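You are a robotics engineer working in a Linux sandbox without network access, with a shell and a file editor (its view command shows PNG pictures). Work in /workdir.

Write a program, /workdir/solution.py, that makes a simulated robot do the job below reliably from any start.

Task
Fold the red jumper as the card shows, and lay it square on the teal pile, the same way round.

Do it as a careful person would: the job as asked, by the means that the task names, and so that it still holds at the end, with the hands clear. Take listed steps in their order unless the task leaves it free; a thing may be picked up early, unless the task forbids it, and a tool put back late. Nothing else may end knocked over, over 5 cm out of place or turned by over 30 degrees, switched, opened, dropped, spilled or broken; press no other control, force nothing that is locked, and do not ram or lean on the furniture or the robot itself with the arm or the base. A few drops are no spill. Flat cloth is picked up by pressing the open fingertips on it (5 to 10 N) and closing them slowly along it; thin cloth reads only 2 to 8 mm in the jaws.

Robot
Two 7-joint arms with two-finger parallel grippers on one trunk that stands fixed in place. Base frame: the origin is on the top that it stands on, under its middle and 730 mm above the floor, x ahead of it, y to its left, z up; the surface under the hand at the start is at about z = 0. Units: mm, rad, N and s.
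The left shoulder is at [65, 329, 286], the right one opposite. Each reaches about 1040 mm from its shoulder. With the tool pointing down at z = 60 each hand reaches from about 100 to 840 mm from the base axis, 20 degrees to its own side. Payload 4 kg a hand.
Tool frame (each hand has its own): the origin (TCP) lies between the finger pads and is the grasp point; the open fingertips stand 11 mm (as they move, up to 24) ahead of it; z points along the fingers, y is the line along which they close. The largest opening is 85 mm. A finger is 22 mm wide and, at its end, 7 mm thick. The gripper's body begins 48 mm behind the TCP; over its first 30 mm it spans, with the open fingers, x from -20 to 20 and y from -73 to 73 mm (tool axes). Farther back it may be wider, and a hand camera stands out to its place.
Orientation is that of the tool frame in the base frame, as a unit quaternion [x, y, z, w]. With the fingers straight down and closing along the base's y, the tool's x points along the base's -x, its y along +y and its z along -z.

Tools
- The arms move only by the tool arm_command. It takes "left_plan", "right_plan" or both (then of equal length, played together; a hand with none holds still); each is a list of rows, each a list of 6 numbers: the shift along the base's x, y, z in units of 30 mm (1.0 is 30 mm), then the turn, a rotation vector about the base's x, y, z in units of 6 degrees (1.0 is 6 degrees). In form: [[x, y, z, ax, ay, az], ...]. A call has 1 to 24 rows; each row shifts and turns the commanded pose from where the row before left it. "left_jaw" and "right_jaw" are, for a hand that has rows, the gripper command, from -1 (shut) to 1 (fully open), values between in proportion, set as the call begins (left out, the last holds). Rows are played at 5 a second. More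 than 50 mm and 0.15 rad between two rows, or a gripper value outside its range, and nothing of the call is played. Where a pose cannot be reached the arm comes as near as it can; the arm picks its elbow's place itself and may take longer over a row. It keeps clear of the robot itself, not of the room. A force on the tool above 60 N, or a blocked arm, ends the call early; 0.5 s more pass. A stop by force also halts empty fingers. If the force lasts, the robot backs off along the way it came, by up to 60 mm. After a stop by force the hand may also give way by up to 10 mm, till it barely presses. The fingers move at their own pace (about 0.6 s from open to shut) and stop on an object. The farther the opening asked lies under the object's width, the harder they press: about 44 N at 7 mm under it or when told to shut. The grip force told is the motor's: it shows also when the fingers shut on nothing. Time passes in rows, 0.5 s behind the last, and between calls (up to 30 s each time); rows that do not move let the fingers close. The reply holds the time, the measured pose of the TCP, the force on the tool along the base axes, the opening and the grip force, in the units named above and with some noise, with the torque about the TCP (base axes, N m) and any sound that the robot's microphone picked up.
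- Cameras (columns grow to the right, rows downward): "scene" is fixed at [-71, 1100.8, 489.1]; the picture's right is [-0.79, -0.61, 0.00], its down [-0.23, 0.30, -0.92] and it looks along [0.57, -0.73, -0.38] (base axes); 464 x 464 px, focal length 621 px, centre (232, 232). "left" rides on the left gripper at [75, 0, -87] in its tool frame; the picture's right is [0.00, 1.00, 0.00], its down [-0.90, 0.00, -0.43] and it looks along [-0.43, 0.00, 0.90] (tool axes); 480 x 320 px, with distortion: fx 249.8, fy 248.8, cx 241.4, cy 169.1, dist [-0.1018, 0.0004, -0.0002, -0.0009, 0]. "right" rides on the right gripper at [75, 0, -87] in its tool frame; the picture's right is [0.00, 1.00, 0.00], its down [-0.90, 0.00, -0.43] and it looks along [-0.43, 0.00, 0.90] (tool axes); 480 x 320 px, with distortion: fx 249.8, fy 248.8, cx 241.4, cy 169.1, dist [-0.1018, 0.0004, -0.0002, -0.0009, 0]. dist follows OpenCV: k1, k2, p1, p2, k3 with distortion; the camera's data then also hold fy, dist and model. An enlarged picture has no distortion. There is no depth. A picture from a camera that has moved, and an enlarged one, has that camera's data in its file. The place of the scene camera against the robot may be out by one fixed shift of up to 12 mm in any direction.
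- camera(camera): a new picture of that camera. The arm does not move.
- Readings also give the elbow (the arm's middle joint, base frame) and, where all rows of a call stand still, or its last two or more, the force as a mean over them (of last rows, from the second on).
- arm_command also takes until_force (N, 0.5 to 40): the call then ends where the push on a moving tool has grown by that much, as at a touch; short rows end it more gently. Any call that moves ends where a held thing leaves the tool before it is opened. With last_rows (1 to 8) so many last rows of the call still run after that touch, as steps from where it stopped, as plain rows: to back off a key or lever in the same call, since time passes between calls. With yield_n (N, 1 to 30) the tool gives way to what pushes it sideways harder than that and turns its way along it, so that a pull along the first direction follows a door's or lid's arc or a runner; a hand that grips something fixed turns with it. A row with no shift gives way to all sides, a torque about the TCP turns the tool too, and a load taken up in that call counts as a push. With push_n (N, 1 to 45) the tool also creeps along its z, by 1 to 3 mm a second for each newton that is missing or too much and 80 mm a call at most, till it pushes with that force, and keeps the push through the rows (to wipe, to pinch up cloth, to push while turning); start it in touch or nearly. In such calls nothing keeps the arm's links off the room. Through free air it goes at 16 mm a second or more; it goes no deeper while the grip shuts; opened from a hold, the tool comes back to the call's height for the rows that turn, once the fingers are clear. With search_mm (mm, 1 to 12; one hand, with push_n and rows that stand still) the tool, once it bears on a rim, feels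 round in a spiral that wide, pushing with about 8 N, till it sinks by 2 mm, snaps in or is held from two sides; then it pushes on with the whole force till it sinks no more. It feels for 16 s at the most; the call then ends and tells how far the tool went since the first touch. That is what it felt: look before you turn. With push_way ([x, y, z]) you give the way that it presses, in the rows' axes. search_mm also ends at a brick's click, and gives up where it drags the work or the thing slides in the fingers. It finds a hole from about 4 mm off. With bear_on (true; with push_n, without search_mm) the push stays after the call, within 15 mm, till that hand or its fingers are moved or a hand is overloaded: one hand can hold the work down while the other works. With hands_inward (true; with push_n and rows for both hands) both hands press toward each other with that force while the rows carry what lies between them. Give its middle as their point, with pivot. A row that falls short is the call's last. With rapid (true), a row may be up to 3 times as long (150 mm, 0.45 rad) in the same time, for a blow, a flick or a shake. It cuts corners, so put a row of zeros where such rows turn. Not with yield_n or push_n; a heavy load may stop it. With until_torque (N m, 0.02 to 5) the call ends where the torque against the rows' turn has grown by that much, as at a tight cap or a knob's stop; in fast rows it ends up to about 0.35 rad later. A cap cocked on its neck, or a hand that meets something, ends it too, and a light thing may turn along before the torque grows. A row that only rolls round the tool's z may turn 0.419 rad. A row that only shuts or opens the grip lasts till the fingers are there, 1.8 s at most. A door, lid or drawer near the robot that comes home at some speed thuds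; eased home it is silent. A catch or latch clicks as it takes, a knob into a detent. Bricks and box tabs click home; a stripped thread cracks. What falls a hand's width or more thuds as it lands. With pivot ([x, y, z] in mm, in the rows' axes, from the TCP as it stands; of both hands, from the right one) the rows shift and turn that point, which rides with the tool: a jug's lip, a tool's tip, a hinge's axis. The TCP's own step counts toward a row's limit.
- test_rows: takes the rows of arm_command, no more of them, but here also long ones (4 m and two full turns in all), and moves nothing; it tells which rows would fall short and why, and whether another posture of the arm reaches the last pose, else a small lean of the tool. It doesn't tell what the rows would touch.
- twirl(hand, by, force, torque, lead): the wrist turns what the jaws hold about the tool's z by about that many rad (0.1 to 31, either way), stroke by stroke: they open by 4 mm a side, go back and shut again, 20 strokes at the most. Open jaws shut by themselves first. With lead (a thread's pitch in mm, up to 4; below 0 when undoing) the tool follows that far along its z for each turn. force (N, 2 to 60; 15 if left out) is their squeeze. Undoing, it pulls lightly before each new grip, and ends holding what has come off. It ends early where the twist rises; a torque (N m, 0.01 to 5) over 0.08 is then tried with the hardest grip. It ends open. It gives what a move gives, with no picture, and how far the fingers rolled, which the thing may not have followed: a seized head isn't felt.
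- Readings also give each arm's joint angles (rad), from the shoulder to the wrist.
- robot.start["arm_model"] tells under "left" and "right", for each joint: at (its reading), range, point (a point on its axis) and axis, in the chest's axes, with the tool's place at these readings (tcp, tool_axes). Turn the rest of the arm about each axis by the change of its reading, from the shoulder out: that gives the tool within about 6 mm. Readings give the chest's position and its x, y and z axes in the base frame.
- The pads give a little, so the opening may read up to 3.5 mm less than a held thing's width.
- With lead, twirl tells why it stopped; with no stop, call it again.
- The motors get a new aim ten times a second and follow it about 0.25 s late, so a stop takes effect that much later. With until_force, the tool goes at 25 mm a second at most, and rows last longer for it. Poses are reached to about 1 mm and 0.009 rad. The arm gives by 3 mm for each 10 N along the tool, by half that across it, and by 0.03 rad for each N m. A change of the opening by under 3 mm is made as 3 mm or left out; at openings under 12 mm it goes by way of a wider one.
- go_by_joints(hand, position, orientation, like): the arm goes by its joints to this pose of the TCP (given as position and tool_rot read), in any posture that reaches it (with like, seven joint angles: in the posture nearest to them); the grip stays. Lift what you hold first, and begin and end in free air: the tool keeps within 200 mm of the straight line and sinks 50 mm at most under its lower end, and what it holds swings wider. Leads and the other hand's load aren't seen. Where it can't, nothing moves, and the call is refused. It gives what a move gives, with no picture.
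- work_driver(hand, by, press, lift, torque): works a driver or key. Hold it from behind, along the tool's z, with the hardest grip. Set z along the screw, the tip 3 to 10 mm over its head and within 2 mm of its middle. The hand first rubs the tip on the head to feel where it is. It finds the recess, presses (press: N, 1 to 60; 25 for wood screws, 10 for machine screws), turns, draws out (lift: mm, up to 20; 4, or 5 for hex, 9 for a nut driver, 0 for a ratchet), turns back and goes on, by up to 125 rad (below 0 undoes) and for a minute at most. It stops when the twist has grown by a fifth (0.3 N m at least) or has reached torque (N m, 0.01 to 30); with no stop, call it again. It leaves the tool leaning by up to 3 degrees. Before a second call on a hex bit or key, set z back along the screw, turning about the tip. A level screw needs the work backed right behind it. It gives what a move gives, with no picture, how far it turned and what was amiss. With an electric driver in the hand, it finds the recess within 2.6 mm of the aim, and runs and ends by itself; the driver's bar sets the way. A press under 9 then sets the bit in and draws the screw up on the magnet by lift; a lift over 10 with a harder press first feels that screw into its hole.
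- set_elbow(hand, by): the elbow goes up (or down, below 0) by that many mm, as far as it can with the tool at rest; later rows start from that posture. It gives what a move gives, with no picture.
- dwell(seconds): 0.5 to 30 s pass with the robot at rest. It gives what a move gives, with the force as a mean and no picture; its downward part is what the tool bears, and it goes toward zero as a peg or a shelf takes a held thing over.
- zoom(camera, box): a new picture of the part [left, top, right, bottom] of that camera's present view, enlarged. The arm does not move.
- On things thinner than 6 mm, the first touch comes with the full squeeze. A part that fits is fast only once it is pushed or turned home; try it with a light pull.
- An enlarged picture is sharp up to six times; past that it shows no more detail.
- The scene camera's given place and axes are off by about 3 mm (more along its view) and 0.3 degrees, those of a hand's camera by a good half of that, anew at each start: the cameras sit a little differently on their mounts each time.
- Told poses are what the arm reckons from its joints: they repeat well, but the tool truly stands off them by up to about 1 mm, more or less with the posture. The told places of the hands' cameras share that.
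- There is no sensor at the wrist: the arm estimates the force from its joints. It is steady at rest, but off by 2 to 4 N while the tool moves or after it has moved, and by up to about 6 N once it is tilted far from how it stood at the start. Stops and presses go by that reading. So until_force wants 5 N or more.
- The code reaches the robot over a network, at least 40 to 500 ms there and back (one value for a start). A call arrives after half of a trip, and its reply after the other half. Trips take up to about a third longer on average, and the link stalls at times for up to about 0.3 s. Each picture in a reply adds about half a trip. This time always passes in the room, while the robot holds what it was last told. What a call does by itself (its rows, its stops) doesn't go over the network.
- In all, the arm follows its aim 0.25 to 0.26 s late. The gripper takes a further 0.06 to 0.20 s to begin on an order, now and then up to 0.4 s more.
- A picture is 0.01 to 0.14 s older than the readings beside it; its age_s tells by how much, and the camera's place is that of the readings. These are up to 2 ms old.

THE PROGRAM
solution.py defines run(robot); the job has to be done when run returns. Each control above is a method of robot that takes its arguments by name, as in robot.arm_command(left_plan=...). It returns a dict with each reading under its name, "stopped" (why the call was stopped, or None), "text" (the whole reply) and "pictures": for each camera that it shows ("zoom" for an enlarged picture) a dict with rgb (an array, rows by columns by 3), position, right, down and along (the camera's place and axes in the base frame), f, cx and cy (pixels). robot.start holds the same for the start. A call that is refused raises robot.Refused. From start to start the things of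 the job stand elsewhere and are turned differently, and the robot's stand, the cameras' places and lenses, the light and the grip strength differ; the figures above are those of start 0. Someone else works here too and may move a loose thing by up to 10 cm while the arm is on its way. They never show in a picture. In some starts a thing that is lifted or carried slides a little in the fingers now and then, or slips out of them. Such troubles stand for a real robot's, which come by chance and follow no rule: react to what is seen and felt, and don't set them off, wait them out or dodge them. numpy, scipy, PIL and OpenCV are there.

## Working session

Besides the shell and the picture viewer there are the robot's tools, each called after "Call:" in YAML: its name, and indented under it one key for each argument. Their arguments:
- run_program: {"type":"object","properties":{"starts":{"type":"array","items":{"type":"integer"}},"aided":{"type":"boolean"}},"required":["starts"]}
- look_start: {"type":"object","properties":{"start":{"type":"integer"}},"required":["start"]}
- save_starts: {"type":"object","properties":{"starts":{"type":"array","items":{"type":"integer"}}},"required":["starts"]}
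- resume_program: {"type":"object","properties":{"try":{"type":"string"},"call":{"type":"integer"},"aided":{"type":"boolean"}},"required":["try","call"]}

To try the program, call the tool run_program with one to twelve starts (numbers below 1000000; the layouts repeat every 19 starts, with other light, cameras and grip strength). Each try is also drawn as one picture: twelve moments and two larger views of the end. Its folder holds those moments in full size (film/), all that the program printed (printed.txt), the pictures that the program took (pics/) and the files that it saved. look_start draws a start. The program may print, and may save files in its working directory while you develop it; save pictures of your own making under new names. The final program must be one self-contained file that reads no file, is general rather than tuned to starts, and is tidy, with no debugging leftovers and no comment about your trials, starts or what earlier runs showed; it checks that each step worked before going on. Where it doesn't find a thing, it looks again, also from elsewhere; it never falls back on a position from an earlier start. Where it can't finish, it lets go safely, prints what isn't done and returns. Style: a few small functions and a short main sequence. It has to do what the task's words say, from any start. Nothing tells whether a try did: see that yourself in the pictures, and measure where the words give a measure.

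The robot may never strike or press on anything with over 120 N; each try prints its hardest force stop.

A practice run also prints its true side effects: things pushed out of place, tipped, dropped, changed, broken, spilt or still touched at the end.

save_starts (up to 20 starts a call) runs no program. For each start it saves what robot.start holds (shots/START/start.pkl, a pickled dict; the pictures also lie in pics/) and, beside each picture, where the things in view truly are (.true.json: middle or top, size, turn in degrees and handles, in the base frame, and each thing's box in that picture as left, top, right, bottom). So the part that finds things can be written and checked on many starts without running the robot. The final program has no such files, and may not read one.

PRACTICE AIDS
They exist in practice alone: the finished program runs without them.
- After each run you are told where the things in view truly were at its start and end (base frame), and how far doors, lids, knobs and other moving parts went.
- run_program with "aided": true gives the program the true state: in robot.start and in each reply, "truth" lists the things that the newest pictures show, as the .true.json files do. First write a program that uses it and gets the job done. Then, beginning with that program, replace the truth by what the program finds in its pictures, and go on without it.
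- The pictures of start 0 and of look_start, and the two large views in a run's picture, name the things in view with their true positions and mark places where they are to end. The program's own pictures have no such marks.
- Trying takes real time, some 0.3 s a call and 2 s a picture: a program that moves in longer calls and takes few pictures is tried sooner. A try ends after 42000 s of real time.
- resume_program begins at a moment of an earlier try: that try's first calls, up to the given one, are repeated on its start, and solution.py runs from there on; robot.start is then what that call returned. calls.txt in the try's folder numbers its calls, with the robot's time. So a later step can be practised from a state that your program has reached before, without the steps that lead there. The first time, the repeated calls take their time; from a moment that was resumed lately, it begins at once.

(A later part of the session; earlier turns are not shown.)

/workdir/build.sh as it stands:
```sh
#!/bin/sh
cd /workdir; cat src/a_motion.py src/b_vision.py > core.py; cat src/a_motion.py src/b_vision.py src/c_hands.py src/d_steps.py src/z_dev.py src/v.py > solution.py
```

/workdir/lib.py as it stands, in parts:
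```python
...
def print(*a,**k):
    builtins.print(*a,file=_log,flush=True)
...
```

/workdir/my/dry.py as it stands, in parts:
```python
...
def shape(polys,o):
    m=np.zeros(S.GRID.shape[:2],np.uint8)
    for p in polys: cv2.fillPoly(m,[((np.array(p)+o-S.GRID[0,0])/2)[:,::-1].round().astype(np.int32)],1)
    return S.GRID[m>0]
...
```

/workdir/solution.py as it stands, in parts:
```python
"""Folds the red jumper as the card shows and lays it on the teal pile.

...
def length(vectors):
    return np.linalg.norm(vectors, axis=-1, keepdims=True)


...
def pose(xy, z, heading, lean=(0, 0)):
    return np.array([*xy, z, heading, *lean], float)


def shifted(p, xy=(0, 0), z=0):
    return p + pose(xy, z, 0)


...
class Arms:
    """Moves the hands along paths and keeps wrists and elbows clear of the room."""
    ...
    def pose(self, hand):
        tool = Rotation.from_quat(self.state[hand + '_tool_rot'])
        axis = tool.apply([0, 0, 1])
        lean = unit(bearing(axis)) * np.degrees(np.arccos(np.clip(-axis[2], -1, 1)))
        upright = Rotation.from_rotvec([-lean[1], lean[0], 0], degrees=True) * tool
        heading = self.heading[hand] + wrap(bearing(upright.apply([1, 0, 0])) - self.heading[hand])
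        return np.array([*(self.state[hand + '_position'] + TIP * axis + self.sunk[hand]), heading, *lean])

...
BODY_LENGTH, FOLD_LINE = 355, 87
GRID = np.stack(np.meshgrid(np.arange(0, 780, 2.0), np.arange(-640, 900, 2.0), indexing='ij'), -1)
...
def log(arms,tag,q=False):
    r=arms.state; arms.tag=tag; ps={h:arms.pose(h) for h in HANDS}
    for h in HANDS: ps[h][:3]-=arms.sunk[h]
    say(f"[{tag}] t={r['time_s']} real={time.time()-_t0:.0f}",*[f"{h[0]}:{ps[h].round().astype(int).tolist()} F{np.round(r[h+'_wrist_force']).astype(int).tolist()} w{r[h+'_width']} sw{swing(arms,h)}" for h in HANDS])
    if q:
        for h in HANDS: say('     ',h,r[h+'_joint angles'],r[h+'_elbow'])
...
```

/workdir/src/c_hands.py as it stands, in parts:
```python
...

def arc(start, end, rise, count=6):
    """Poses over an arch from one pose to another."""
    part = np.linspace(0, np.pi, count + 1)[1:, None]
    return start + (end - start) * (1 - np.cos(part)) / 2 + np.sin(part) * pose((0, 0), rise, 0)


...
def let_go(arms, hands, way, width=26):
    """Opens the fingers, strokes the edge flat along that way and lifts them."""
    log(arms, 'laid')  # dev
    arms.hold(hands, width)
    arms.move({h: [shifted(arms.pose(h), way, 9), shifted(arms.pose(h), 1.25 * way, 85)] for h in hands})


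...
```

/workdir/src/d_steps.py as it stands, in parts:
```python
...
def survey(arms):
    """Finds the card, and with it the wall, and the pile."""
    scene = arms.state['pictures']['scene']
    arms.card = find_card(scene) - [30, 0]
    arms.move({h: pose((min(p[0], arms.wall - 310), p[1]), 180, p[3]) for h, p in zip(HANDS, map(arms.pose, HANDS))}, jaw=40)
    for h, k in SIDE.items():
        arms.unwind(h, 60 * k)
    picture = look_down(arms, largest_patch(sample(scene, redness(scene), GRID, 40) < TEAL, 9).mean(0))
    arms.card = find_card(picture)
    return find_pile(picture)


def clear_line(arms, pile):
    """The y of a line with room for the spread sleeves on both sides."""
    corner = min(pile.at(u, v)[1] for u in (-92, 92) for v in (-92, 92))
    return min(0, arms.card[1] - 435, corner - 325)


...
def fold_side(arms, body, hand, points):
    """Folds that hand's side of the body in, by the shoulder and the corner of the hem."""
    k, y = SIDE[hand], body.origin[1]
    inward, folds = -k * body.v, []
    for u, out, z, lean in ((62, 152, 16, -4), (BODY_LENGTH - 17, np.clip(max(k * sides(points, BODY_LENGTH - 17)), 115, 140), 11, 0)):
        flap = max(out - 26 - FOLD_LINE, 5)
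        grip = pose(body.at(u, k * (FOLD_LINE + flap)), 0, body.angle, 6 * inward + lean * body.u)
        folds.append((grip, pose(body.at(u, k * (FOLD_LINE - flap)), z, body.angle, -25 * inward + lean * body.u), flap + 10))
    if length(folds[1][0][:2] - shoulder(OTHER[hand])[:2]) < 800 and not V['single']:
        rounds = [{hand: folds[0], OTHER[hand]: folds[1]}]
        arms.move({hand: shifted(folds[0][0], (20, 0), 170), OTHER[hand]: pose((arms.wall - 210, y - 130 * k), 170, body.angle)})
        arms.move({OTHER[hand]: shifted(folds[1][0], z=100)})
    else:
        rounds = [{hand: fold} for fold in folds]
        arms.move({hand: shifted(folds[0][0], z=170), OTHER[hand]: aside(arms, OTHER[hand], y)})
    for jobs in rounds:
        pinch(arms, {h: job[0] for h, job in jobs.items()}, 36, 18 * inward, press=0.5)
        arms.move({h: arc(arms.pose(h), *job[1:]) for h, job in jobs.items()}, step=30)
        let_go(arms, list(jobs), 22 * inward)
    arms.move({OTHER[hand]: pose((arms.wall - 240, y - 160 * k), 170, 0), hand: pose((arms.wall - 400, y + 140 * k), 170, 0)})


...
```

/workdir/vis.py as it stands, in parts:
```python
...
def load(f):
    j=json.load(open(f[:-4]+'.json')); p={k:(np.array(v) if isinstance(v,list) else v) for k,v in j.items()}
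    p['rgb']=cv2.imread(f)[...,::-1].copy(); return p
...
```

```bash
cd /workdir; python - <<'E'
s=open('src/d_steps.py').read()
s=s.replace("((62, 152, 16, -4), (BODY_LENGTH - 17,","((62, 152, 16, 6), (BODY_LENGTH - 17,")
s=s.replace("body.angle, 6 * inward + lean * body.u)\n        folds","body.angle, 6 * inward)\n        folds")
open('src/d_steps.py','w').write(s)
s=open('src/c_hands.py').read()
s=s.replace("shifted(arms.pose(h), 1.25 * way, 85)] for h in hands})","shifted(arms.pose(h), 1.25 * way, 85) * HALF_LEAN] for h in hands})")
s=s.replace("def arc(","HALF_LEAN = np.array([1, 1, 1, 1, 0.5, 0.5])\n\n\ndef arc(")
open('src/c_hands.py','w').write(s)
import pickle
print({h:[j['range'] for j in pickle.load(open('shots/0/start.pkl','rb'))['arm_model'][h]['joints']] if 'joints' in pickle.load(open('shots/0/start.pkl','rb'))['arm_model'][h] else pickle.load(open('shots/0/start.pkl','rb'))['arm_model'][h] for h in ['left']})
E
cat > src/x_air.py <<'E'
def _shape(polys,o):
    m=np.zeros(GRID.shape[:2],np.uint8)
    for p in polys: cv2.fillPoly(m,[((np.array(p)+o-GRID[0,0])/2)[:,::-1].round().astype(np.int32)],1)
    return GRID[m>0]
def _half(k,st):
    b={0:[(0,0),(0,40),(42,148),(150,148),(355,129),(355,0)],1:[(0,0),(0,40),(20,87),(355,87),(355,0)]}[min(st,1)]
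    s={0:[[(42,148),(150,148),(180,330),(140,340)]],1:[[(60,80),(170,80),(150,280),(110,280)]],2:[]}[st]
    return [[(u,k*v) for u,v in p] for p in [b]+s]
_seq=[[[(-55,129),(-55,-129),(150,-148),(150,148)]]]+[_half(1,a)+_half(-1,b) for a,b in ((0,0),(1,0),(2,0),(2,1),(2,2))]+[[[(0,40),(10,88),(185,88),(185,-88),(10,-88),(0,-40)]]]
_look=look
def look(arms,y,level=6):
    arms.picture=lambda c:arms.robot.start['pictures'][c]
    _look(arms,y,level); del arms.picture
    return _shape(_seq.pop(0),[arms.wall-450,y])
_rows=Arms.rows; _eased=Arms.eased; _in=[0]
def rows(self,*a):
    _in[0]=1; r=_rows(self,*a); _in[0]=0; return r
def eased(self,paths):
    t=self.robot.known.get('red jumper')
    if t and _in[0]:
        for p in paths.values(): p[1:,2]=np.maximum(p[1:,2],np.interp(length(p[1:,:2]-t['centre'][:2])[:,0],[90,165,190],[115,60,-50]))
    return _eased(self,paths)
Arms.rows=rows; Arms.eased=eased
def snap(*a): pass
def report(arms,*a): log(arms,'end')
def show_truth(a): pass
E
./build.sh; Q=1 python my/dry.py 6 2 1 | grep -v "^    [a-z]"; cat src/x_air.py >> solution.py
```

```text
{'left': {'at': [1.83975, -0.53477, 1.09258, 1.76191, 0.47072, 1.63869, 2.36422], 'range': [[-3.05433, 3.05433], [-2.19911, 2.19911], [-3.05433, 3.05433], [0.03491, 2.53073], [-3.05433, 3.05433], [-2.04204, 2.04204], [-3.05433, 3.05433]], 'point': [[60.0, 330.0, -128.3], [65.2, 328.6, 0.0], [99.8, 430.3, 181.0], [124.2, 529.7, 364.9], [268.3, 380.0, 381.8], [343.6, 305.7, 388.9], [343.3, 305.7, 221.4]], 'axis': [[0.0, 0.0, -1.0], [0.9641, -0.2657, 0.0], [0.1354, 0.4914, 0.8603], [0.6466, 0.6141, -0.4525], [0.7114, -0.6996, 0.067], [0.7012, 0.713, 0.0], [-0.0007, 0.0006, -1.0]], 'slides': [False, False, False, False, False, False, False], 'tcp': [343.2, 305.8, 79.4], 'tool_axes': [[-1.0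, -0.0002, 0.0007], [-0.0002, 1.0, 0.0006], [-0.0007, 0.0006, -1.0]]}}
===== 6
   KIN right [ 366. -280.  333.] [ 365. -280.  643.] 472 [-1.3   0.09 -1.57  1.77  0.09  1.37  2.85] gap 343 []
variant {'single': 0, 'cuff_v': 25, 'land': 18, 'bite': 38, 'tilt': 12, 'press': 1, 'steps': 3, 'roll': -30} card [526. 325.] pile [331. 268.] 24 y -178.46595326609292
   KIN right [ 254. -285.   76.] [ 259. -194.  373.] 256 [ 0.34  0.41 -0.34  2.49  0.69  0.58 -2.87] gap 172 []
   KIN left [ 402. -113.  141.] [319. -60. 435.] 491 [ 0.82  0.59 -0.24  1.7   0.47  0.62 -2.93] gap 167 []
   KIN right [ 341. -244.   47.] [ 302. -280.  352.] 256 [-0.02  0.49 -0.29  2.49  0.97  0.06 -2.76] gap 161 []
   KIN left [ 317. -108.  178.] [254. -28. 471.] 447 [ 0.84  0.42 -0.31  1.86  0.36  0.57 -2.95] gap 166 []
   KIN left [ 341. -108.   40.] [294. -30. 337.] 433 [ 0.85  0.71 -0.21  1.91  0.52  0.26 -3.04] gap 142 []
rows 542
===== 2
variant {'single': 0, 'cuff_v': 25, 'land': 18, 'bite': 38, 'tilt': 12, 'press': 1, 'steps': 3, 'roll': -30} card [466. 309.] pile [273. 418.] -25 y -126.0
   KIN right [ 194. -233.  144.] [ 194. -142.  440.] 277 [ 0.32  0.18 -0.71  2.42  0.35  0.88 -2.88] gap 172 []
   KIN left [194.  -8.  26.] [192.  45. 332.] 318 [ 0.95  0.6  -0.24  2.29  0.64  0.12 -2.98] gap 170 []
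   KIN left [541. -12. 105.] [559. -12. 414.] 618 [ 0.52  0.88 -0.18  1.16  0.11  1.16 -2.25] gap 231 [array([546.,  63., 192.])]
   KIN left [610. -12. 124.] [610. -12. 434.] 665 [ 0.49  0.97 -0.16  0.89  0.14  1.28 -2.2 ] gap 228 [array([610.,  63., 211.])]
   KIN left [ 569. -252.  124.] [ 453. -262.  412.] 722 [ 0.96  1.24 -0.15  0.38  0.49  1.36 -1.04] gap 131 []
   KIN left [366. -60. 153.] [295.  -7. 450.] 442 [ 0.75  0.46 -0.29  1.88  0.43  0.58 -2.9 ] gap 168 []
   KIN right [ 281. -187.   47.] [ 248. -170.  355.] 256 [ 0.48  0.48 -0.3   2.49  1.04  0.29  2.93] gap 141 []
   KIN left [258. -28. 163.] [227.  -9. 471.] 420 [ 0.84  0.37 -0.35  1.96  0.28  0.76 -2.92] gap 166 []
   KIN left [269. -39. 182.] [219.  13. 484.] 406 [ 0.77  0.3  -0.42  2.    0.33  0.66 -2.97] gap 212 []
   KIN left [286. -55.  55.] [255.  23. 353.] 369 [ 0.82  0.59 -0.25  2.13  0.51  0.18 -3.07] gap 149 []
rows 528
===== 1
variant {'single': 0, 'cuff_v': 25, 'land': 18, 'bite': 38, 'tilt': 12, 'press': 1, 'steps': 3, 'roll': -30} card [522. 670.] pile [336. 649.] 36 y 0
   KIN left [250. 112.  39.] [250. 112. 349.] 296 [ 0.65  0.53 -0.27  2.36  0.48  0.3  -2.9 ] gap 225 []
   KIN left [374.  66. 129.] [280. 119. 419.] 332 [ 0.46  0.35 -0.38  2.25  0.82  0.32 -3.12] gap 167 []
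   KIN left [304.  64. 131.] [245.  91. 435.] 337 [ 0.57  0.31 -0.42  2.23  0.51  0.5  -2.96] gap 155 []
   KIN left [313.  69. 111.] [249. 133. 407.] 299 [ 0.48  0.33 -0.4   2.35  0.68  0.23 -3.06] gap 176 []
   KIN right [416. 610.  78.] [333. 331. 186.] 722 [ 1.16  1.55 -0.14  0.38 -1.39  0.07  2.12] gap 270 []
   KIN right [438. 614. 146.] [340. 333. 234.] 722 [ 1.15  1.48 -0.14  0.38 -1.46  0.03  2.35] gap 278 []
rows 532
```

```bash
cd /workdir; sed -i 's/arms.card\[1\] - 435/arms.card[1] - 445/' src/d_steps.py; ./build.sh; cat src/x_air.py >> solution.py
```

```text
(no output)
```

Call:
run_program:
  starts: [19,20,21,22,24,25,27,28,31,32,33,245]
  aided: true

```text
start 19: the program ran to its end; ended at 238 s after 97 calls; force stops 0; side effects: none; picture: runs/019_start19/film.png
truly, at the start (base frame, mm): red jumper middle [374.0, 121.0, 24.0], its own corners (two of the hem, then the upper outer ends) [[390.0, 217.0, 5.0], [460.0, 32.0, 3.0], [397.0, 77.0, 9.0], [319.0, 117.0, 3.0]], the middle of its top edge [440.0, 143.0, 1.0], 20% lying open; folding card middle [558.0, 605.0, 133.0], turned -88.0 degrees; folded teal jumper middle [288.0, 611.0, 38.0], turned -74.0 degrees; folded teal jumper middle [289.0, 633.0, 13.0], turned -77.0 degrees
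truly, at the end (base frame, mm): red jumper middle [374.0, 121.0, 24.0], its own corners (two of the hem, then the upper outer ends) [[390.0, 217.0, 5.0], [460.0, 32.0, 3.0], [397.0, 77.0, 9.0], [319.0, 117.0, 3.0]], the middle of its top edge [440.0, 143.0, 1.0], 20% lying open; folded teal jumper middle [288.0, 611.0, 38.0], turned -74.0 degrees; folded teal jumper middle [289.0, 633.0, 13.0], turned -77.0 degrees; folding card middle [558.0, 605.0, 133.0], turned -88.0 degrees

start 20: the program ran to its end; ended at 234 s after 94 calls; force stops 0; side effects: none; picture: runs/019_start20/film.png
truly, at the start (base frame, mm): red jumper middle [493.0, 283.0, 24.0], its own corners (two of the hem, then the upper outer ends) [[519.0, 377.0, 5.0], [569.0, 186.0, 3.0], [512.0, 238.0, 9.0], [438.0, 285.0, 3.0]], the middle of its top edge [561.0, 298.0, 1.0], 20% lying open; folding card middle [609.0, 670.0, 133.0], turned -90.0 degrees; folded teal jumper middle [335.0, 649.0, 38.0], turned -54.0 degrees; folded teal jumper middle [338.0, 664.0, 13.0], turned -56.0 degrees
truly, at the end (base frame, mm): red jumper middle [493.0, 283.0, 24.0], its own corners (two of the hem, then the upper outer ends) [[519.0, 377.0, 5.0], [569.0, 186.0, 3.0], [512.0, 238.0, 9.0], [438.0, 285.0, 3.0]], the middle of its top edge [561.0, 298.0, 1.0], 20% lying open; folded teal jumper middle [336.0, 649.0, 38.0], turned -53.0 degrees; folded teal jumper middle [338.0, 664.0, 13.0], turned -56.0 degrees; folding card middle [609.0, 670.0, 133.0], turned -90.0 degrees

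start 21: the program ran to its end; ended at 112 s after 40 calls; force stops 0; side effects: none; picture: runs/019_start21/film.png
truly, at the start (base frame, mm): red jumper middle [384.0, -32.0, 24.0], its own corners (two of the hem, then the upper outer ends) [[404.0, 64.0, 5.0], [466.0, -124.0, 3.0], [405.0, -76.0, 9.0], [329.0, -33.0, 3.0]], the middle of its top edge [451.0, -12.0, 1.0], 20% lying open; folding card middle [554.0, 309.0, 133.0], turned -91.0 degrees; folded teal jumper middle [274.0, 418.0, 38.0], turned -115.0 degrees
truly, at the end (base frame, mm): red jumper middle [384.0, -32.0, 24.0], its own corners (two of the hem, then the upper outer ends) [[404.0, 64.0, 5.0], [466.0, -124.0, 3.0], [405.0, -76.0, 9.0], [329.0, -33.0, 3.0]], the middle of its top edge [451.0, -12.0, 1.0], 20% lying open; folding card middle [554.0, 309.0, 133.0], turned -91.0 degrees

start 22: the program ran to its end; ended at 292 s after 105 calls; force stops 0; side effects: none; picture: runs/019_start22/film.png
truly, at the start (base frame, mm): red jumper middle [531.0, 23.0, 24.0], its own corners (two of the hem, then the upper outer ends) [[514.0, 119.0, 5.0], [641.0, -33.0, 3.0], [567.0, -10.0, 9.0], [480.0, 1.0, 3.0]], the middle of its top edge [586.0, 65.0, 1.0], 20% lying open; folding card middle [604.0, 410.0, 133.0], turned -89.0 degrees; folded teal jumper middle [326.0, 434.0, 38.0], turned -102.0 degrees; folded teal jumper middle [333.0, 440.0, 13.0], turned -105.0 degrees
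truly, at the end (base frame, mm): red jumper middle [531.0, 23.0, 24.0], its own corners (two of the hem, then the upper outer ends) [[514.0, 119.0, 5.0], [641.0, -33.0, 3.0], [567.0, -10.0, 9.0], [480.0, 1.0, 3.0]], the middle of its top edge [586.0, 65.0, 1.0], 20% lying open; folded teal jumper middle [326.0, 434.0, 38.0], turned -102.0 degrees; folded teal jumper middle [333.0, 440.0, 13.0], turned -105.0 degrees; folding card middle [604.0, 410.0, 133.0], turned -89.0 degrees

start 24: the program ran to its end; ended at 172 s after 60 calls; force stops 0; side effects: none; picture: runs/019_start24/film.png
truly, at the start (base frame, mm): red jumper middle [423.0, -104.0, 24.0], its own corners (two of the hem, then the upper outer ends) [[455.0, -12.0, 5.0], [494.0, -206.0, 3.0], [439.0, -151.0, 9.0], [369.0, -99.0, 3.0]], the middle of its top edge [492.0, -93.0, 1.0], 20% lying open; folding card middle [557.0, 319.0, 133.0], turned -89.0 degrees; folded teal jumper middle [288.0, 343.0, 38.0], turned -71.0 degrees; folded teal jumper middle [289.0, 363.0, 13.0], turned -74.0 degrees
truly, at the end (base frame, mm): red jumper middle [423.0, -104.0, 24.0], its own corners (two of the hem, then the upper outer ends) [[455.0, -12.0, 5.0], [494.0, -206.0, 3.0], [439.0, -151.0, 9.0], [369.0, -99.0, 3.0]], the middle of its top edge [492.0, -93.0, 1.0], 20% lying open

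start 25: the program ran to its end; ended at 268 s after 99 calls; force stops 0; side effects: none; picture: runs/019_start25/film.png
truly, at the start (base frame, mm): red jumper middle [479.0, -91.0, 24.0], its own corners (two of the hem, then the upper outer ends) [[520.0, -2.0, 5.0], [540.0, -199.0, 3.0], [491.0, -139.0, 9.0], [426.0, -80.0, 3.0]], the middle of its top edge [549.0, -86.0, 1.0], 20% lying open; folded teal jumper middle [331.0, 268.0, 38.0], turned -66.0 degrees; folding card middle [614.0, 325.0, 133.0], turned -89.0 degrees; folded teal jumper middle [331.0, 287.0, 13.0], turned -69.0 degrees
truly, at the end (base frame, mm): red jumper middle [479.0, -91.0, 24.0], its own corners (two of the hem, then the upper outer ends) [[520.0, -2.0, 5.0], [540.0, -199.0, 3.0], [491.0, -139.0, 9.0], [426.0, -80.0, 3.0]], the middle of its top edge [549.0, -86.0, 1.0], 20% lying open; folded teal jumper middle [331.0, 268.0, 38.0], turned -66.0 degrees; folded teal jumper middle [331.0, 287.0, 13.0], turned -69.0 degrees; folding card middle [614.0, 325.0, 133.0], turned -89.0 degrees

start 27: the program ran to its end; ended at 235 s after 91 calls; force stops 0; side effects: none; picture: runs/019_start27/film.png
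truly, at the start (base frame, mm): red jumper middle [486.0, -28.0, 24.0], its own corners (two of the hem, then the upper outer ends) [[475.0, 70.0, 5.0], [593.0, -89.0, 3.0], [520.0, -63.0, 9.0], [434.0, -46.0, 3.0]], the middle of its top edge [544.0, 12.0, 1.0], 20% lying open; folding card middle [613.0, 417.0, 133.0], turned -90.0 degrees; folded teal jumper middle [334.0, 461.0, 38.0], turned -109.0 degrees; folded teal jumper middle [339.0, 465.0, 13.0], turned -112.0 degrees
truly, at the end (base frame, mm): red jumper middle [486.0, -28.0, 24.0], its own corners (two of the hem, then the upper outer ends) [[475.0, 70.0, 5.0], [593.0, -89.0, 3.0], [520.0, -63.0, 9.0], [434.0, -46.0, 3.0]], the middle of its top edge [544.0, 12.0, 1.0], 20% lying open; folded teal jumper middle [334.0, 461.0, 38.0], turned -109.0 degrees; folded teal jumper middle [339.0, 465.0, 13.0], turned -112.0 degrees; folding card middle [613.0, 417.0, 133.0], turned -90.0 degrees

start 28: the program ran to its end; ended at 61 s after 19 calls; force stops 0; side effects: none; picture: runs/019_start28/film.png
truly, at the start (base frame, mm): red jumper middle [459.0, 272.0, 24.0], its own corners (two of the hem, then the upper outer ends) [[469.0, 369.0, 5.0], [550.0, 189.0, 3.0], [485.0, 230.0, 9.0], [404.0, 265.0, 3.0]], the middle of its top edge [524.0, 298.0, 1.0], 20% lying open; folded teal jumper middle [330.0, 678.0, 38.0], turned -81.0 degrees; folded teal jumper middle [333.0, 694.0, 13.0], turned -84.0 degrees; folding card middle [610.0, 702.0, 133.0], turned -90.0 degrees
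truly, at the end (base frame, mm): red jumper middle [459.0, 272.0, 24.0], its own corners (two of the hem, then the upper outer ends) [[469.0, 369.0, 5.0], [550.0, 189.0, 3.0], [485.0, 230.0, 9.0], [404.0, 265.0, 3.0]], the middle of its top edge [524.0, 298.0, 1.0], 20% lying open; folded teal jumper middle [330.0, 678.0, 38.0], turned -81.0 degrees; folded teal jumper middle [333.0, 694.0, 13.0], turned -84.0 degrees

start 31: the program ran to its end; ended at 111 s after 40 calls; force stops 0; side effects: none; picture: runs/019_start31/film.png
truly, at the start (base frame, mm): red jumper middle [394.0, -89.0, 24.0], its own corners (two of the hem, then the upper outer ends) [[406.0, 8.0, 5.0], [483.0, -174.0, 3.0], [419.0, -131.0, 9.0], [339.0, -95.0, 3.0]], the middle of its top edge [459.0, -64.0, 1.0], 20% lying open; folding card middle [555.0, 346.0, 133.0], turned -90.0 degrees; folded teal jumper middle [272.0, 388.0, 38.0], turned -111.0 degrees
truly, at the end (base frame, mm): red jumper middle [394.0, -89.0, 24.0], its own corners (two of the hem, then the upper outer ends) [[406.0, 8.0, 5.0], [483.0, -174.0, 3.0], [419.0, -131.0, 9.0], [339.0, -95.0, 3.0]], the middle of its top edge [459.0, -64.0, 1.0], 20% lying open; folding card middle [555.0, 346.0, 133.0], turned -90.0 degrees

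start 32: the program ran to its end; ended at 238 s after 93 calls; force stops 0; side effects: none; picture: runs/019_start32/film.png
truly, at the start (base frame, mm): red jumper middle [481.0, 312.0, 24.0], its own corners (two of the hem, then the upper outer ends) [[479.0, 409.0, 5.0], [582.0, 241.0, 3.0], [512.0, 274.0, 9.0], [428.0, 298.0, 3.0]], the middle of its top edge [542.0, 346.0, 1.0], 20% lying open; folded teal jumper middle [328.0, 644.0, 38.0], turned -90.0 degrees; folding card middle [606.0, 684.0, 133.0], turned -88.0 degrees; folded teal jumper middle [335.0, 652.0, 13.0], turned -93.0 degrees
truly, at the end (base frame, mm): red jumper middle [481.0, 312.0, 24.0], its own corners (two of the hem, then the upper outer ends) [[479.0, 409.0, 5.0], [582.0, 241.0, 3.0], [512.0, 274.0, 9.0], [428.0, 298.0, 3.0]], the middle of its top edge [542.0, 346.0, 1.0], 20% lying open; folded teal jumper middle [328.0, 644.0, 38.0], turned -90.0 degrees; folded teal jumper middle [335.0, 652.0, 13.0], turned -93.0 degrees; folding card middle [606.0, 684.0, 133.0], turned -88.0 degrees

start 33: the program ran to its end; ended at 278 s after 97 calls; force stops 0; side effects: none; picture: runs/019_start33/film.png
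truly, at the start (base frame, mm): red jumper middle [441.0, 191.0, 24.0], its own corners (two of the hem, then the upper outer ends) [[473.0, 283.0, 5.0], [511.0, 89.0, 3.0], [457.0, 144.0, 9.0], [387.0, 196.0, 3.0]], the middle of its top edge [510.0, 202.0, 1.0], 20% lying open; folded teal jumper middle [278.0, 641.0, 38.0], turned -123.0 degrees; folding card middle [561.0, 670.0, 133.0], turned -88.0 degrees; folded teal jumper middle [285.0, 643.0, 13.0], turned -125.0 degrees
truly, at the end (base frame, mm): red jumper middle [441.0, 191.0, 24.0], its own corners (two of the hem, then the upper outer ends) [[473.0, 283.0, 5.0], [511.0, 89.0, 3.0], [457.0, 144.0, 9.0], [387.0, 196.0, 3.0]], the middle of its top edge [510.0, 202.0, 1.0], 20% lying open; folded teal jumper middle [278.0, 641.0, 38.0], turned -123.0 degrees; folded teal jumper middle [285.0, 643.0, 13.0], turned -125.0 degrees; folding card middle [561.0, 670.0, 133.0], turned -88.0 degrees

start 245: the program ran to its end; ended at 263 s after 94 calls; force stops 0; side effects: none; picture: runs/019_start245/film.png
truly, at the start (base frame, mm): red jumper middle [502.0, 233.0, 24.0], its own corners (two of the hem, then the upper outer ends) [[504.0, 331.0, 5.0], [601.0, 158.0, 3.0], [532.0, 194.0, 9.0], [449.0, 221.0, 3.0]], the middle of its top edge [564.0, 265.0, 1.0], 20% lying open; folding card middle [609.0, 620.0, 133.0], turned -90.0 degrees; folded teal jumper middle [328.0, 685.0, 38.0], turned -115.0 degrees; folded teal jumper middle [332.0, 688.0, 13.0], turned -118.0 degrees
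truly, at the end (base frame, mm): red jumper middle [502.0, 233.0, 24.0], its own corners (two of the hem, then the upper outer ends) [[504.0, 331.0, 5.0], [601.0, 158.0, 3.0], [532.0, 194.0, 9.0], [449.0, 221.0, 3.0]], the middle of its top edge [564.0, 265.0, 1.0], 20% lying open; folded teal jumper middle [328.0, 685.0, 38.0], turned -115.0 degrees; folded teal jumper middle [332.0, 688.0, 13.0], turned -118.0 degrees; folding card middle [609.0, 620.0, 133.0], turned -90.0 degrees
```

```bash
cd /workdir; for r in runs/019_*; do echo "== $r"; grep -B1 -E "TROUBLE|REFUSED|^(core\.)?Trouble|Error|Trouble:" $r/log.txt | grep -v "^--" | cut -c1-330; grep -E "in (survey|lay_out|find_cuffs|turn_hem_out|fold_side|lay_sleeve|fold_hem|turn_onto_pile)" -A1 $r/log.txt | cut -c1-200; done
```

```text
== runs/019_start19
== runs/019_start20
== runs/019_start21
[laid] t=109.3 real=101 l:[299, -86, 107, 0, 6, 24] F[0, 0, -1] w0.0 sw34 r:[576, -68, 11, 0, 0, 25] F[1, 0, 0] w0.0 sw2
   TROUBLE arm_command None ['left hand out of reach, approached as far as the arm can: row 1 (row 1: the arm would meet the other arm; short by 19.0 mm and 0.0 rad)'] [([297.6, -100.8, 131.2], [0.887, 0.981, -0.731, 1.189, 0.721, 1.625, -1.627], [285.1, 65.1, 523.1]), ([575.3, -99.6, 41.8], [0.115, 0.866, -0.12, 1.569, -0.541, 
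    raise Trouble(f"a move ended {miss:.0f} mm short ({self.state['stopped'] or 'out of reach'})")
<run_path>.Trouble: a move ended 87 mm short (out of reach)
  File "solution.py", line 522, in fold_side
    let_go(arms, list(jobs), 22 * inward)
== runs/019_start22
== runs/019_start24
[shut] t=166.4 real=146 l:[579, -234, 3, 0, 17, 4] F[-1, -1, 2] w0.0 sw8 r:[305, -255, 0, 0, 0, 6] F[0, 1, 1] w0.0 sw12
   TROUBLE arm_command None ['right hand out of reach, approached as far as the arm can: row 7 (row 7: joint 1 at its end (1 is at the shoulder); short by 14.0 mm and 0.087 rad)'] [([578.4, -189.2, 46.5], [0.48, 1.136, -0.468, 0.976, 0.162, 0.808, -0.731], [400.0, 159.9, 465.1]), ([304.1, -186.0, 94.4], [3.06, -1.065, 1.655, 2.2
[laid] t=169.3 real=149 l:[579, -199, 24, 0, 2, -23] F[-1, 3, 0] w0.0 sw26 r:[306, -193, 72, 0, 5, -18] F[1, -1, 0] w0.0 sw66
   TROUBLE arm_command None ['right hand out of reach, approached as far as the arm can: row 1 (row 1: joint 1 at its end (1 is at the shoulder); short by 21.0 mm and 0.0 rad)'] [([578.8, -167.4, 56.0], [0.438, 1.096, -0.476, 1.045, 0.157, 0.787, -0.712], [400.0, 177.2, 481.1]), ([304.9, -183.5, 97.1], [3.063, -1.059, 1.653, 2.2
    raise Trouble(f"a move ended {miss:.0f} mm short ({self.state['stopped'] or 'out of reach'})")
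<run_path>.Trouble: a move ended 87 mm short (out of reach)
  File "solution.py", line 522, in fold_side
    let_go(arms, list(jobs), 22 * inward)
== runs/019_start245
== runs/019_start25
== runs/019_start27
== runs/019_start28
[up] t=54.2 real=48 l:[331, 335, 331, 90, 0, 0] F[2, -1, 0] w0.0 sw0 r:[330, -335, 330, 90, 0, 0] F[0, 1, 0] w0.0 sw-2
   TROUBLE arm_command stopped in row 10 (right hand): the arm was blocked (upper arm on something outside); the commanded pose is now the measured one [] [([332.0, 312.6, 151.7], [0.016, 0.225, -0.042, 2.194, 0.002, 0.815, -1.278], [154.0, 334.0, 696.0]), ([331.5, -301.8, 154.1], [-0.276, 0.251, -0.438, 2.18, 0.129, 0.827, 1.67
    raise Trouble(f"a move ended {miss:.0f} mm short ({self.state['stopped'] or 'out of reach'})")
<run_path>.Trouble: a move ended 180 mm short (stopped in row 10 (right hand): the arm was blocked (upper arm on something outside); the commanded pose is now the measured one)
  File "solution.py", line 480, in lay_out
    draw((150, 312, 205, -25), (250, 312, 190, -8), (end - 17, 316, 35, 0), (end, 316, 12, 0))
== runs/019_start31
[laid] t=108.6 real=97 l:[303, -56, 111, 0, 6, 25] F[1, 0, -1] w0.0 sw4 r:[580, -37, 12, 0, 0, 24] F[-1, 0, 0] w0.0 sw0
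   TROUBLE arm_command None ['left hand out of reach, approached as far as the arm can: row 1 (row 1: the arm would meet the other arm; short by 18.0 mm and 0.0 rad)'] [([301.2, -72.2, 134.6], [1.166, 0.812, -0.052, 1.304, 0.29, 1.417, -1.309], [185.0, 52.0, 576.0]), ([579.6, -67.9, 42.7], [0.192, 0.881, -0.094, 1.52, -0.548, 0.
    raise Trouble(f"a move ended {miss:.0f} mm short ({self.state['stopped'] or 'out of reach'})")
<run_path>.Trouble: a move ended 86 mm short (out of reach)
  File "solution.py", line 522, in fold_side
    let_go(arms, list(jobs), 22 * inward)
== runs/019_start32
== runs/019_start33
```

```bash
cd /workdir; cut -c1-400 runs/019_start28/log.txt | head -12; cut -c1-420 runs/019_start24/log.txt | sed -n 1,40p | grep -v "^    [a-z]"; grep -E "^\[" runs/019_start25/log.txt | cut -c1-170; grep variant runs/019*/log.txt | sed 's/{.*}//'
```

```text
variant {'single': 1, 'cuff_v': 25, 'land': 18, 'bite': 38, 'tilt': 18, 'press': 1, 'steps': 3, 'roll': -30} card [524. 700.] pile [329.7 682.7] 6.809050559997559 y 0
[heap] t=27.8 real=22 l:[475, 389, 181, 90, 0, 0] F[0, -1, 1] w40.4 sw14 r:[475, 168, 180, -88, 0, 0] F[0, -1, 1] w40.4 sw6
    tips [464.3 351.2] [527.  191.7] [20.3 -6.3]
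[down] t=46.1 real=38 l:[474, 355, 115, -99, 0, 0] F[0, 0, 0] w29.6 sw10 r:[536, 196, 102, -46, 0, 0] F[1, -1, -1] w30.4 sw12
[shut] t=47.3 real=40 l:[474, 355, 115, -99, 0, 0] F[0, 1, 0] w0.0 sw10 r:[536, 196, 101, -46, 0, 0] F[1, -1, -1] w0.0 sw12
[up] t=54.2 real=48 l:[331, 335, 331, 90, 0, 0] F[2, -1, 0] w0.0 sw0 r:[330, -335, 330, 90, 0, 0] F[0, 1, 0] w0.0 sw-2
   TROUBLE arm_command stopped in row 10 (right hand): the arm was blocked (upper arm on something outside); the commanded pose is now the measured one [] [([332.0, 312.6, 151.7], [0.016, 0.225, -0.042, 2.194, 0.002, 0.815, -1.278], [154.0, 334.0, 696.0]), ([331.5, -301.8, 154.1], [-0.276, 0.251, -0.438, 2.18, 0.129, 0.827, 1.677], [157.0, -364.1, 694.1])]
Traceback (most recent call last):
  File "solution.py", line 665, in run
    try: _run(robot)
         ~~~~^^^^^^^
  File "solution.py", line 599, in run
variant {'single': 0, 'cuff_v': 25, 'land': 18, 'bite': 30, 'tilt': 18, 'press': 1, 'steps': 3, 'roll': -30} card [468. 316.] pile [286.9 347.3] 18.434947967529297 y -129.0
[heap] t=33.2 real=27 l:[445, 5, 181, 90, 0, 0] F[-2, 1, 1] w40.3 sw16 r:[445, -216, 180, -90, 0, 0] F[0, 1, 0] w40.3 sw12
[down] t=51.8 real=44 l:[453, -25, 116, -110, 0, 0] F[0, 1, 0] w30.4 sw10 r:[483, -197, 100, -57, 0, 0] F[0, 2, 1] w30.4 sw10
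[shut] t=53.0 real=46 l:[454, -25, 116, -110, 0, 0] F[-1, 0, -1] w0.0 sw10 r:[483, -197, 100, -57, 0, 0] F[1, 1, -1] w0.0 sw10
[up] t=60.1 real=53 l:[311, 205, 330, 90, 0, 0] F[0, -1, -1] w0.0 sw4 r:[311, -463, 329, 90, 0, 0] F[1, 4, -1] w0.0 sw-2
[drawn] t=66.4 real=60 l:[410, 187, 12, 70, 0, 0] F[-1, 1, 1] w0.0 sw-10 r:[411, -444, 11, 110, 0, 0] F[0, 0, -1] w0.0 sw14
[look] t=76.5 real=69 l:[331, 1, 381, 88, 0, 6] F[-1, 0, 0] w40.3 sw-10 r:[331, -259, 381, -90, 0, -6] F[0, 0, 1] w40.3 sw0
[down] t=88.2 real=78 l:[196, -16, 2, 69, 0, -11] F[-3, 1, 1] w36.5 sw6 r:[196, -242, 4, -91, -3, -20] F[2, 1, 0] w36.5 sw-14
[shut] t=89.4 real=79 l:[196, -16, 3, 69, 1, -10] F[-3, 2, 0] w0.0 sw6 r:[196, -242, 6, -90, -3, -19] F[1, 0, -1] w0.0 sw-14
[flipped] t=93.6 real=84 l:[595, -16, 9, 90, -5, 0] F[-1, 1, 0] w0.0 sw4 r:[595, -242, 10, -90, -5, 0] F[2, 2, -1] w0.0 sw-20
[look] t=101.0 real=90 l:[332, 0, 380, 88, 0, 6] F[0, 0, 0] w40.0 sw2 r:[331, -260, 380, -90, 0, -6] F[0, 1, -2] w40.0 sw4
[down] t=113.7 real=101 l:[304, 15, 44, 0, 0, -6] F[-1, 1, 2] w35.8 sw10 r:[580, -5, 1, 0, 0, -6] F[2, 1, 1] w35.8 sw-18
[shut] t=115.9 real=103 l:[303, -2, 67, 0, 0, -6] F[-1, 2, 1] w0.0 sw10 r:[580, -22, 10, 0, 0, -6] F[1, 1, -3] w0.0 sw-18
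[laid] t=118.7 real=107 l:[303, -80, 92, 0, 6, 25] F[-2, 0, 0] w0.0 sw6 r:[579, -59, 59, 0, 0, 25] F[0, 2, 1] w0.0 sw0
[look] t=131.4 real=117 l:[331, 2, 381, 88, 0, 6] F[-2, 0, -1] w40.0 sw26 r:[331, -259, 379, -90, 0, -6] F[1, 2, -1] w40.0 sw4
[down] t=142.9 real=125 l:[373, 147, 1, -8, -1, -6] F[-2, 3, 5] w36.5 sw12 r:[331, -459, 220, -45, 0, 0] F[1, 1, -1] w40.0 sw48
[shut] t=144.1 real=127 l:[370, 129, 0, -8, -1, -6] F[-2, 3, 2] w0.0 sw12 r:[331, -459, 220, -45, 0, 0] F[1, 1, -1] w40.0 sw48
[laid] t=149.0 real=132 l:[526, -153, 96, 80, -12, -3] F[-1, 2, 1] w0.0 sw8 r:[331, -459, 220, -45, 0, 0] F[1, 1, -1] w40.0 sw46
[look] t=156.1 real=137 l:[331, 2, 381, 88, 0, 6] F[-1, 1, 0] w40.0 sw2 r:[331, -259, 380, -90, 0, -6] F[2, 0, 0] w40.0 sw8
[down] t=165.2 real=144 l:[580, -253, 3, -1, 18, 1] F[-2, -1, 2] w35.8 sw8 r:[304, -273, 2, 0, -1, 7] F[0, 3, 3] w35.8 sw14
[shut] t=166.4 real=146 l:[579, -234, 3, 0, 17, 4] F[-1, -1, 2] w0.0 sw8 r:[305, -255, 0, 0, 0, 6] F[0, 1, 1] w0.0 sw12
   TROUBLE arm_command None ['right hand out of reach, approached as far as the arm can: row 7 (row 7: joint 1 at its end (1 is at the shoulder); short by 14.0 mm and 0.087 rad)'] [([578.4, -189.2, 46.5], [0.48, 1.136, -0.468, 0.976, 0.162, 0.808, -0.731], [400.0, 159.9, 465.1]), ([304.1, -186.0, 94.4], [3.06, -1.065, 1.655, 2.246, 1.126, 1.518, -2.058], [425.0, -346.9, 495.0])]
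[laid] t=169.3 real=149 l:[579, -199, 24, 0, 2, -23] F[-1, 3, 0] w0.0 sw26 r:[306, -193, 72, 0, 5, -18] F[1, -1, 0] w0.0 sw66
   TROUBLE arm_command None ['right hand out of reach, approached as far as the arm can: row 1 (row 1: joint 1 at its end (1 is at the shoulder); short by 21.0 mm and 0.0 rad)'] [([578.8, -167.4, 56.0], [0.438, 1.096, -0.476, 1.045, 0.157, 0.787, -0.712], [400.0, 177.2, 481.1]), ([304.9, -183.5, 97.1], [3.063, -1.059, 1.653, 2.234, 1.117, 1.522, -2.053], [423.8, -347.0, 497.0])]
Traceback (most recent call last):
  File "solution.py", line 665, in run
  File "solution.py", line 606, in run
  File "solution.py", line 522, in fold_side
  File "solution.py", line 387, in let_go
[heap] t=32.0 real=26 l:[491, 31, 180, 90, 0, 0] F[0, -1, -3] w40.4 sw8 r:[492, -188, 180, -90, 0, 0] F[0, 0, 0] w40.4 sw12
[down] t=49.6 real=41 l:[517, -18, 116, -115, 0, 0] F[-1, -1, 0] w30.4 sw10 r:[533, -186, 101, -62, 0, 0] F[-2, -1, 3] w30.4 sw10
[shut] t=50.9 real=42 l:[518, -18, 116, -115, 0, -1] F[0, 0, -1] w0.0 sw10 r:[533, -186, 101, -62, 0, 1] F[0, 0, 1] w0.0 sw10
[up] t=59.0 real=51 l:[331, 160, 330, 90, 0, 0] F[0, 0, -2] w0.0 sw0 r:[329, -509, 330, 90, 0, 0] F[-2, 2, 0] w0.0 sw4
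[drawn] t=66.2 real=59 l:[471, 142, 12, 70, 0, 0] F[-1, 0, 0] w0.0 sw-12 r:[470, -491, 13, 110, 0, 0] F[0, 1, 0] w0.0 sw20
[look] t=77.8 real=69 l:[391, -44, 380, 90, 0, 6] F[-1, -1, -2] w40.4 sw-20 r:[391, -304, 380, -90, 0, -6] F[0, 0, 2] w40.8 sw0
[down] t=88.8 real=78 l:[256, -62, 1, 74, 0, -8] F[0, -1, 0] w36.4 sw8 r:[256, -288, 3, -91, -3, -17] F[1, -1, 1] w35.6 sw8
[shut] t=90.0 real=79 l:[256, -62, 2, 74, 0, -9] F[0, -1, -2] w0.0 sw8 r:[257, -287, 4, -90, -2, -17] F[0, 0, 2] w0.0 sw6
[flipped] t=94.4 real=84 l:[655, -61, 8, 91, -3, -2] F[1, 0, -2] w0.0 sw12 r:[655, -287, 8, -90, -6, 0] F[0, 0, 1] w0.0 sw28
[look] t=101.3 real=90 l:[392, -43, 381, 89, 0, 6] F[-1, 0, -2] w40.0 sw6 r:[392, -305, 380, -90, 0, -6] F[2, -1, 0] w40.0 sw6
[down] t=110.2 real=98 l:[365, -30, 86, 0, 0, -6] F[0, 0, 0] w36.0 sw16 r:[640, -51, 59, 0, 0, -6] F[0, 0, 1] w36.0 sw38
[shut] t=111.7 real=99 l:[364, -49, 91, 0, 0, -6] F[0, 1, -1] w0.0 sw16 r:[640, -69, 63, 0, 0, -6] F[0, 1, 0] w0.0 sw38
[laid] t=114.7 real=102 l:[365, -126, 93, 0, 6, 25] F[0, 0, -1] w0.0 sw16 r:[640, -105, 62, 0, 0, 25] F[0, -3, 1] w0.0 sw50
[look] t=124.6 real=111 l:[390, -44, 380, 89, 0, 6] F[1, -1, -1] w40.0 sw4 r:[392, -304, 380, -91, 0, -6] F[-1, 0, 1] w40.0 sw6
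[down] t=130.9 real=116 l:[433, 100, 1, -8, -1, -6] F[-2, 1, 2] w36.0 sw14 r:[390, -504, 219, -45, 0, 0] F[0, 1, 2] w40.0 sw10
[shut] t=132.2 real=117 l:[431, 82, 0, -8, 0, -6] F[0, 2, -1] w0.0 sw14 r:[390, -504, 219, -45, 0, 0] F[0, 1, 2] w40.0 sw10
[laid] t=137.4 real=122 l:[586, -199, 70, 81, -3, -11] F[-1, 1, -2] w0.0 sw8 r:[390, -504, 219, -45, 0, 0] F[0, 1, 2] w40.0 sw10
[look] t=144.5 real=128 l:[392, -45, 380, 90, 0, 6] F[-1, -1, -2] w40.0 sw0 r:[391, -305, 381, -90, 0, -6] F[0, -1, 1] w40.0 sw6
[down] t=154.0 real=135 l:[390, 155, 220, 45, 0, 0] F[0, 0, 0] w40.0 sw2 r:[364, -320, 1, 0, 0, 6] F[0, 0, 8] w36.0 sw22
[shut] t=155.3 real=136 l:[390, 155, 221, 45, 0, 0] F[0, -1, -1] w40.0 sw2 r:[364, -302, 0, 0, 0, 6] F[0, -3, 1] w0.0 sw22
[laid] t=157.4 real=138 l:[390, 155, 221, 45, 0, 0] F[0, -1, 0] w40.0 sw2 r:[364, -224, 16, 0, 6, -25] F[-1, -1, 2] w0.0 sw16
[down] t=164.4 real=144 l:[390, 156, 221, 45, 0, 0] F[0, 0, 0] w40.0 sw2 r:[640, -298, 1, 0, 0, 6] F[-1, -1, 5] w36.0 sw34
[shut] t=165.6 real=145 l:[390, 156, 221, 45, 0, 0] F[0, -1, 0] w40.0 sw2 r:[639, -279, 0, 0, 0, 6] F[2, 0, 4] w0.0 sw34
[laid] t=167.7 real=147 l:[390, 156, 221, 45, 0, 0] F[0, -1, 0] w40.0 sw2 r:[640, -242, 11, 0, 0, -25] F[0, -1, 2] w0.0 sw20
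[look] t=179.3 real=156 l:[391, -45, 379, 89, 0, 6] F[0, -2, -2] w40.0 sw-6 r:[391, -306, 380, -90, 0, -6] F[-2, 0, 2] w40.0 sw4
[down] t=187.7 real=163 l:[391, 156, 220, 45, 0, 0] F[0, 1, -1] w40.0 sw-2 r:[432, -448, 1, 8, -1, 6] F[-2, 0, 8] w36.0 sw38
[shut] t=189.0 real=164 l:[391, 156, 220, 45, 0, 0] F[0, 1, -1] w40.0 sw0 r:[430, -430, 0, 8, -1, 6] F[0, -2, 3] w0.0 sw38
[laid] t=194.6 real=170 l:[391, 156, 220, 45, 0, 0] F[0, 1, -1] w40.0 sw0 r:[585, -151, 93, -79, -17, -4] F[0, -1, 0] w0.0 sw28
[look] t=202.6 real=176 l:[391, -44, 379, 90, 0, 6] F[0, -1, -1] w40.0 sw-4 r:[392, -304, 380, -90, 0, -6] F[-1, 0, 0] w40.0 sw6
[down] t=210.2 real=183 l:[649, -112, 34, 90, -4, -12] F[-1, 0, -2] w36.0 sw0 r:[649, -238, 3, -90, -6, 10] F[-2, -1, 5] w36.0 sw28
[shut] t=212.7 real=185 l:[631, -113, 69, 90, -5, -10] F[-1, 1, 0] w0.0 sw0 r:[631, -238, 2, -90, -6, 10] F[-1, -2, 2] w0.0 sw28
[laid] t=216.7 real=189 l:[344, -112, 81, 90, 22, -10] F[1, 0, -2] w0.0 sw-16 r:[344, -237, 22, -89, 7, 7] F[-1, 0, 3] w0.0 sw6
[look] t=222.6 real=194 l:[391, -44, 380, 90, 0, 6] F[0, -1, 0] w40.0 sw-16 r:[391, -305, 380, -90, 0, -6] F[0, -1, 0] w40.0 sw4
[down] t=240.8 real=208 l:[325, -111, 68, 90, 12, -14] F[-1, 1, 0] w48.0 sw-2 r:[323, -238, 2, 90, 9, -7] F[-2, 1, 12] w48.8 sw-4
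[shut] t=242.3 real=210 l:[330, -110, 72, 90, 12, -14] F[0, 0, -1] w32.0 sw0 r:[324, -239, 4, 90, 9, -7] F[-11, 1, 19] w33.5 sw-6
[shut] t=243.8 real=211 l:[337, -110, 77, 90, 12, -13] F[0, 1, 0] w16.0 sw-2 r:[336, -237, 4, 90, 12, -7] F[-5, 1, 6] w16.0 sw-16
[shut] t=245.1 real=213 l:[344, -110, 81, 90, 12, -12] F[1, 1, -2] w0.0 sw-2 r:[342, -237, 2, 90, 12, -7] F[-4, 0, 8] w0.0 sw-16
[lifted] t=249.6 real=217 l:[424, -110, 235, 90, 0, -12] F[-1, 0, -2] w0.0 sw6 r:[423, -239, 235, 90, 0, 10] F[0, -1, 0] w0.0 sw30
[over] t=254.8 real=223 l:[224, 298, 234, 112, 4, -11] F[0, 0, -1] w0.0 sw10 r:[273, 177, 233, 112, -4, 9] F[1, -1, 1] w0.0 sw38
[placed] t=257.8 real=226 l:[360, 352, 70, 112, -24, -22] F[-1, 1, -1] w0.0 sw-14 r:[408, 232, 71, 110, -25, 7] F[0, 0, 0] w0.0 sw54
[end] t=266.9 real=233 l:[368, 221, 299, 90, 20, 12] F[2, -1, -1] w30.0 sw-2 r:[391, -159, 220, 45, 0, 0] F[0, 0, 1] w30.0 sw16
runs/019_start19/log.txt:variant  card [468. 600.] pile [285.2 612. ] 14.237279891967773 y 0
runs/019_start20/log.txt:variant  card [520. 664.] pile [335.8 648.7] 35.134193420410156 y 0
runs/019_start21/log.txt:variant  card [464. 308.] pile [274. 420.] -26.565048217773438 y -137.0
runs/019_start22/log.txt:variant  card [516. 404.] pile [322.4 437.7] -14.444038391113281 y -41.0
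runs/019_start24/log.txt:variant  card [468. 316.] pile [286.9 347.3] 18.434947967529297 y -129.0
runs/019_start245/log.txt:variant  card [520. 616.] pile [330. 683.] -26.565048217773438 y 0
runs/019_start25/log.txt:variant  card [528. 320.] pile [330.  270.4] 21.801410675048828 y -174.17398048995324
runs/019_start27/log.txt:variant  card [524. 412.] pile [333.4 463.3] -21.1612548828125 y -33.0
runs/019_start28/log.txt:variant  card [524. 700.] pile [329.7 682.7] 6.809050559997559 y 0
runs/019_start31/log.txt:variant  card [468. 340.] pile [275.5 387.8] -23.096824645996094 y -105.0
runs/019_start32/log.txt:variant  card [520. 680.] pile [330. 649.] 0.0 y 0
runs/019_start33/log.txt:variant  card [476. 664.] pile [278.3 643.2] -34.159690856933594 y 0
```

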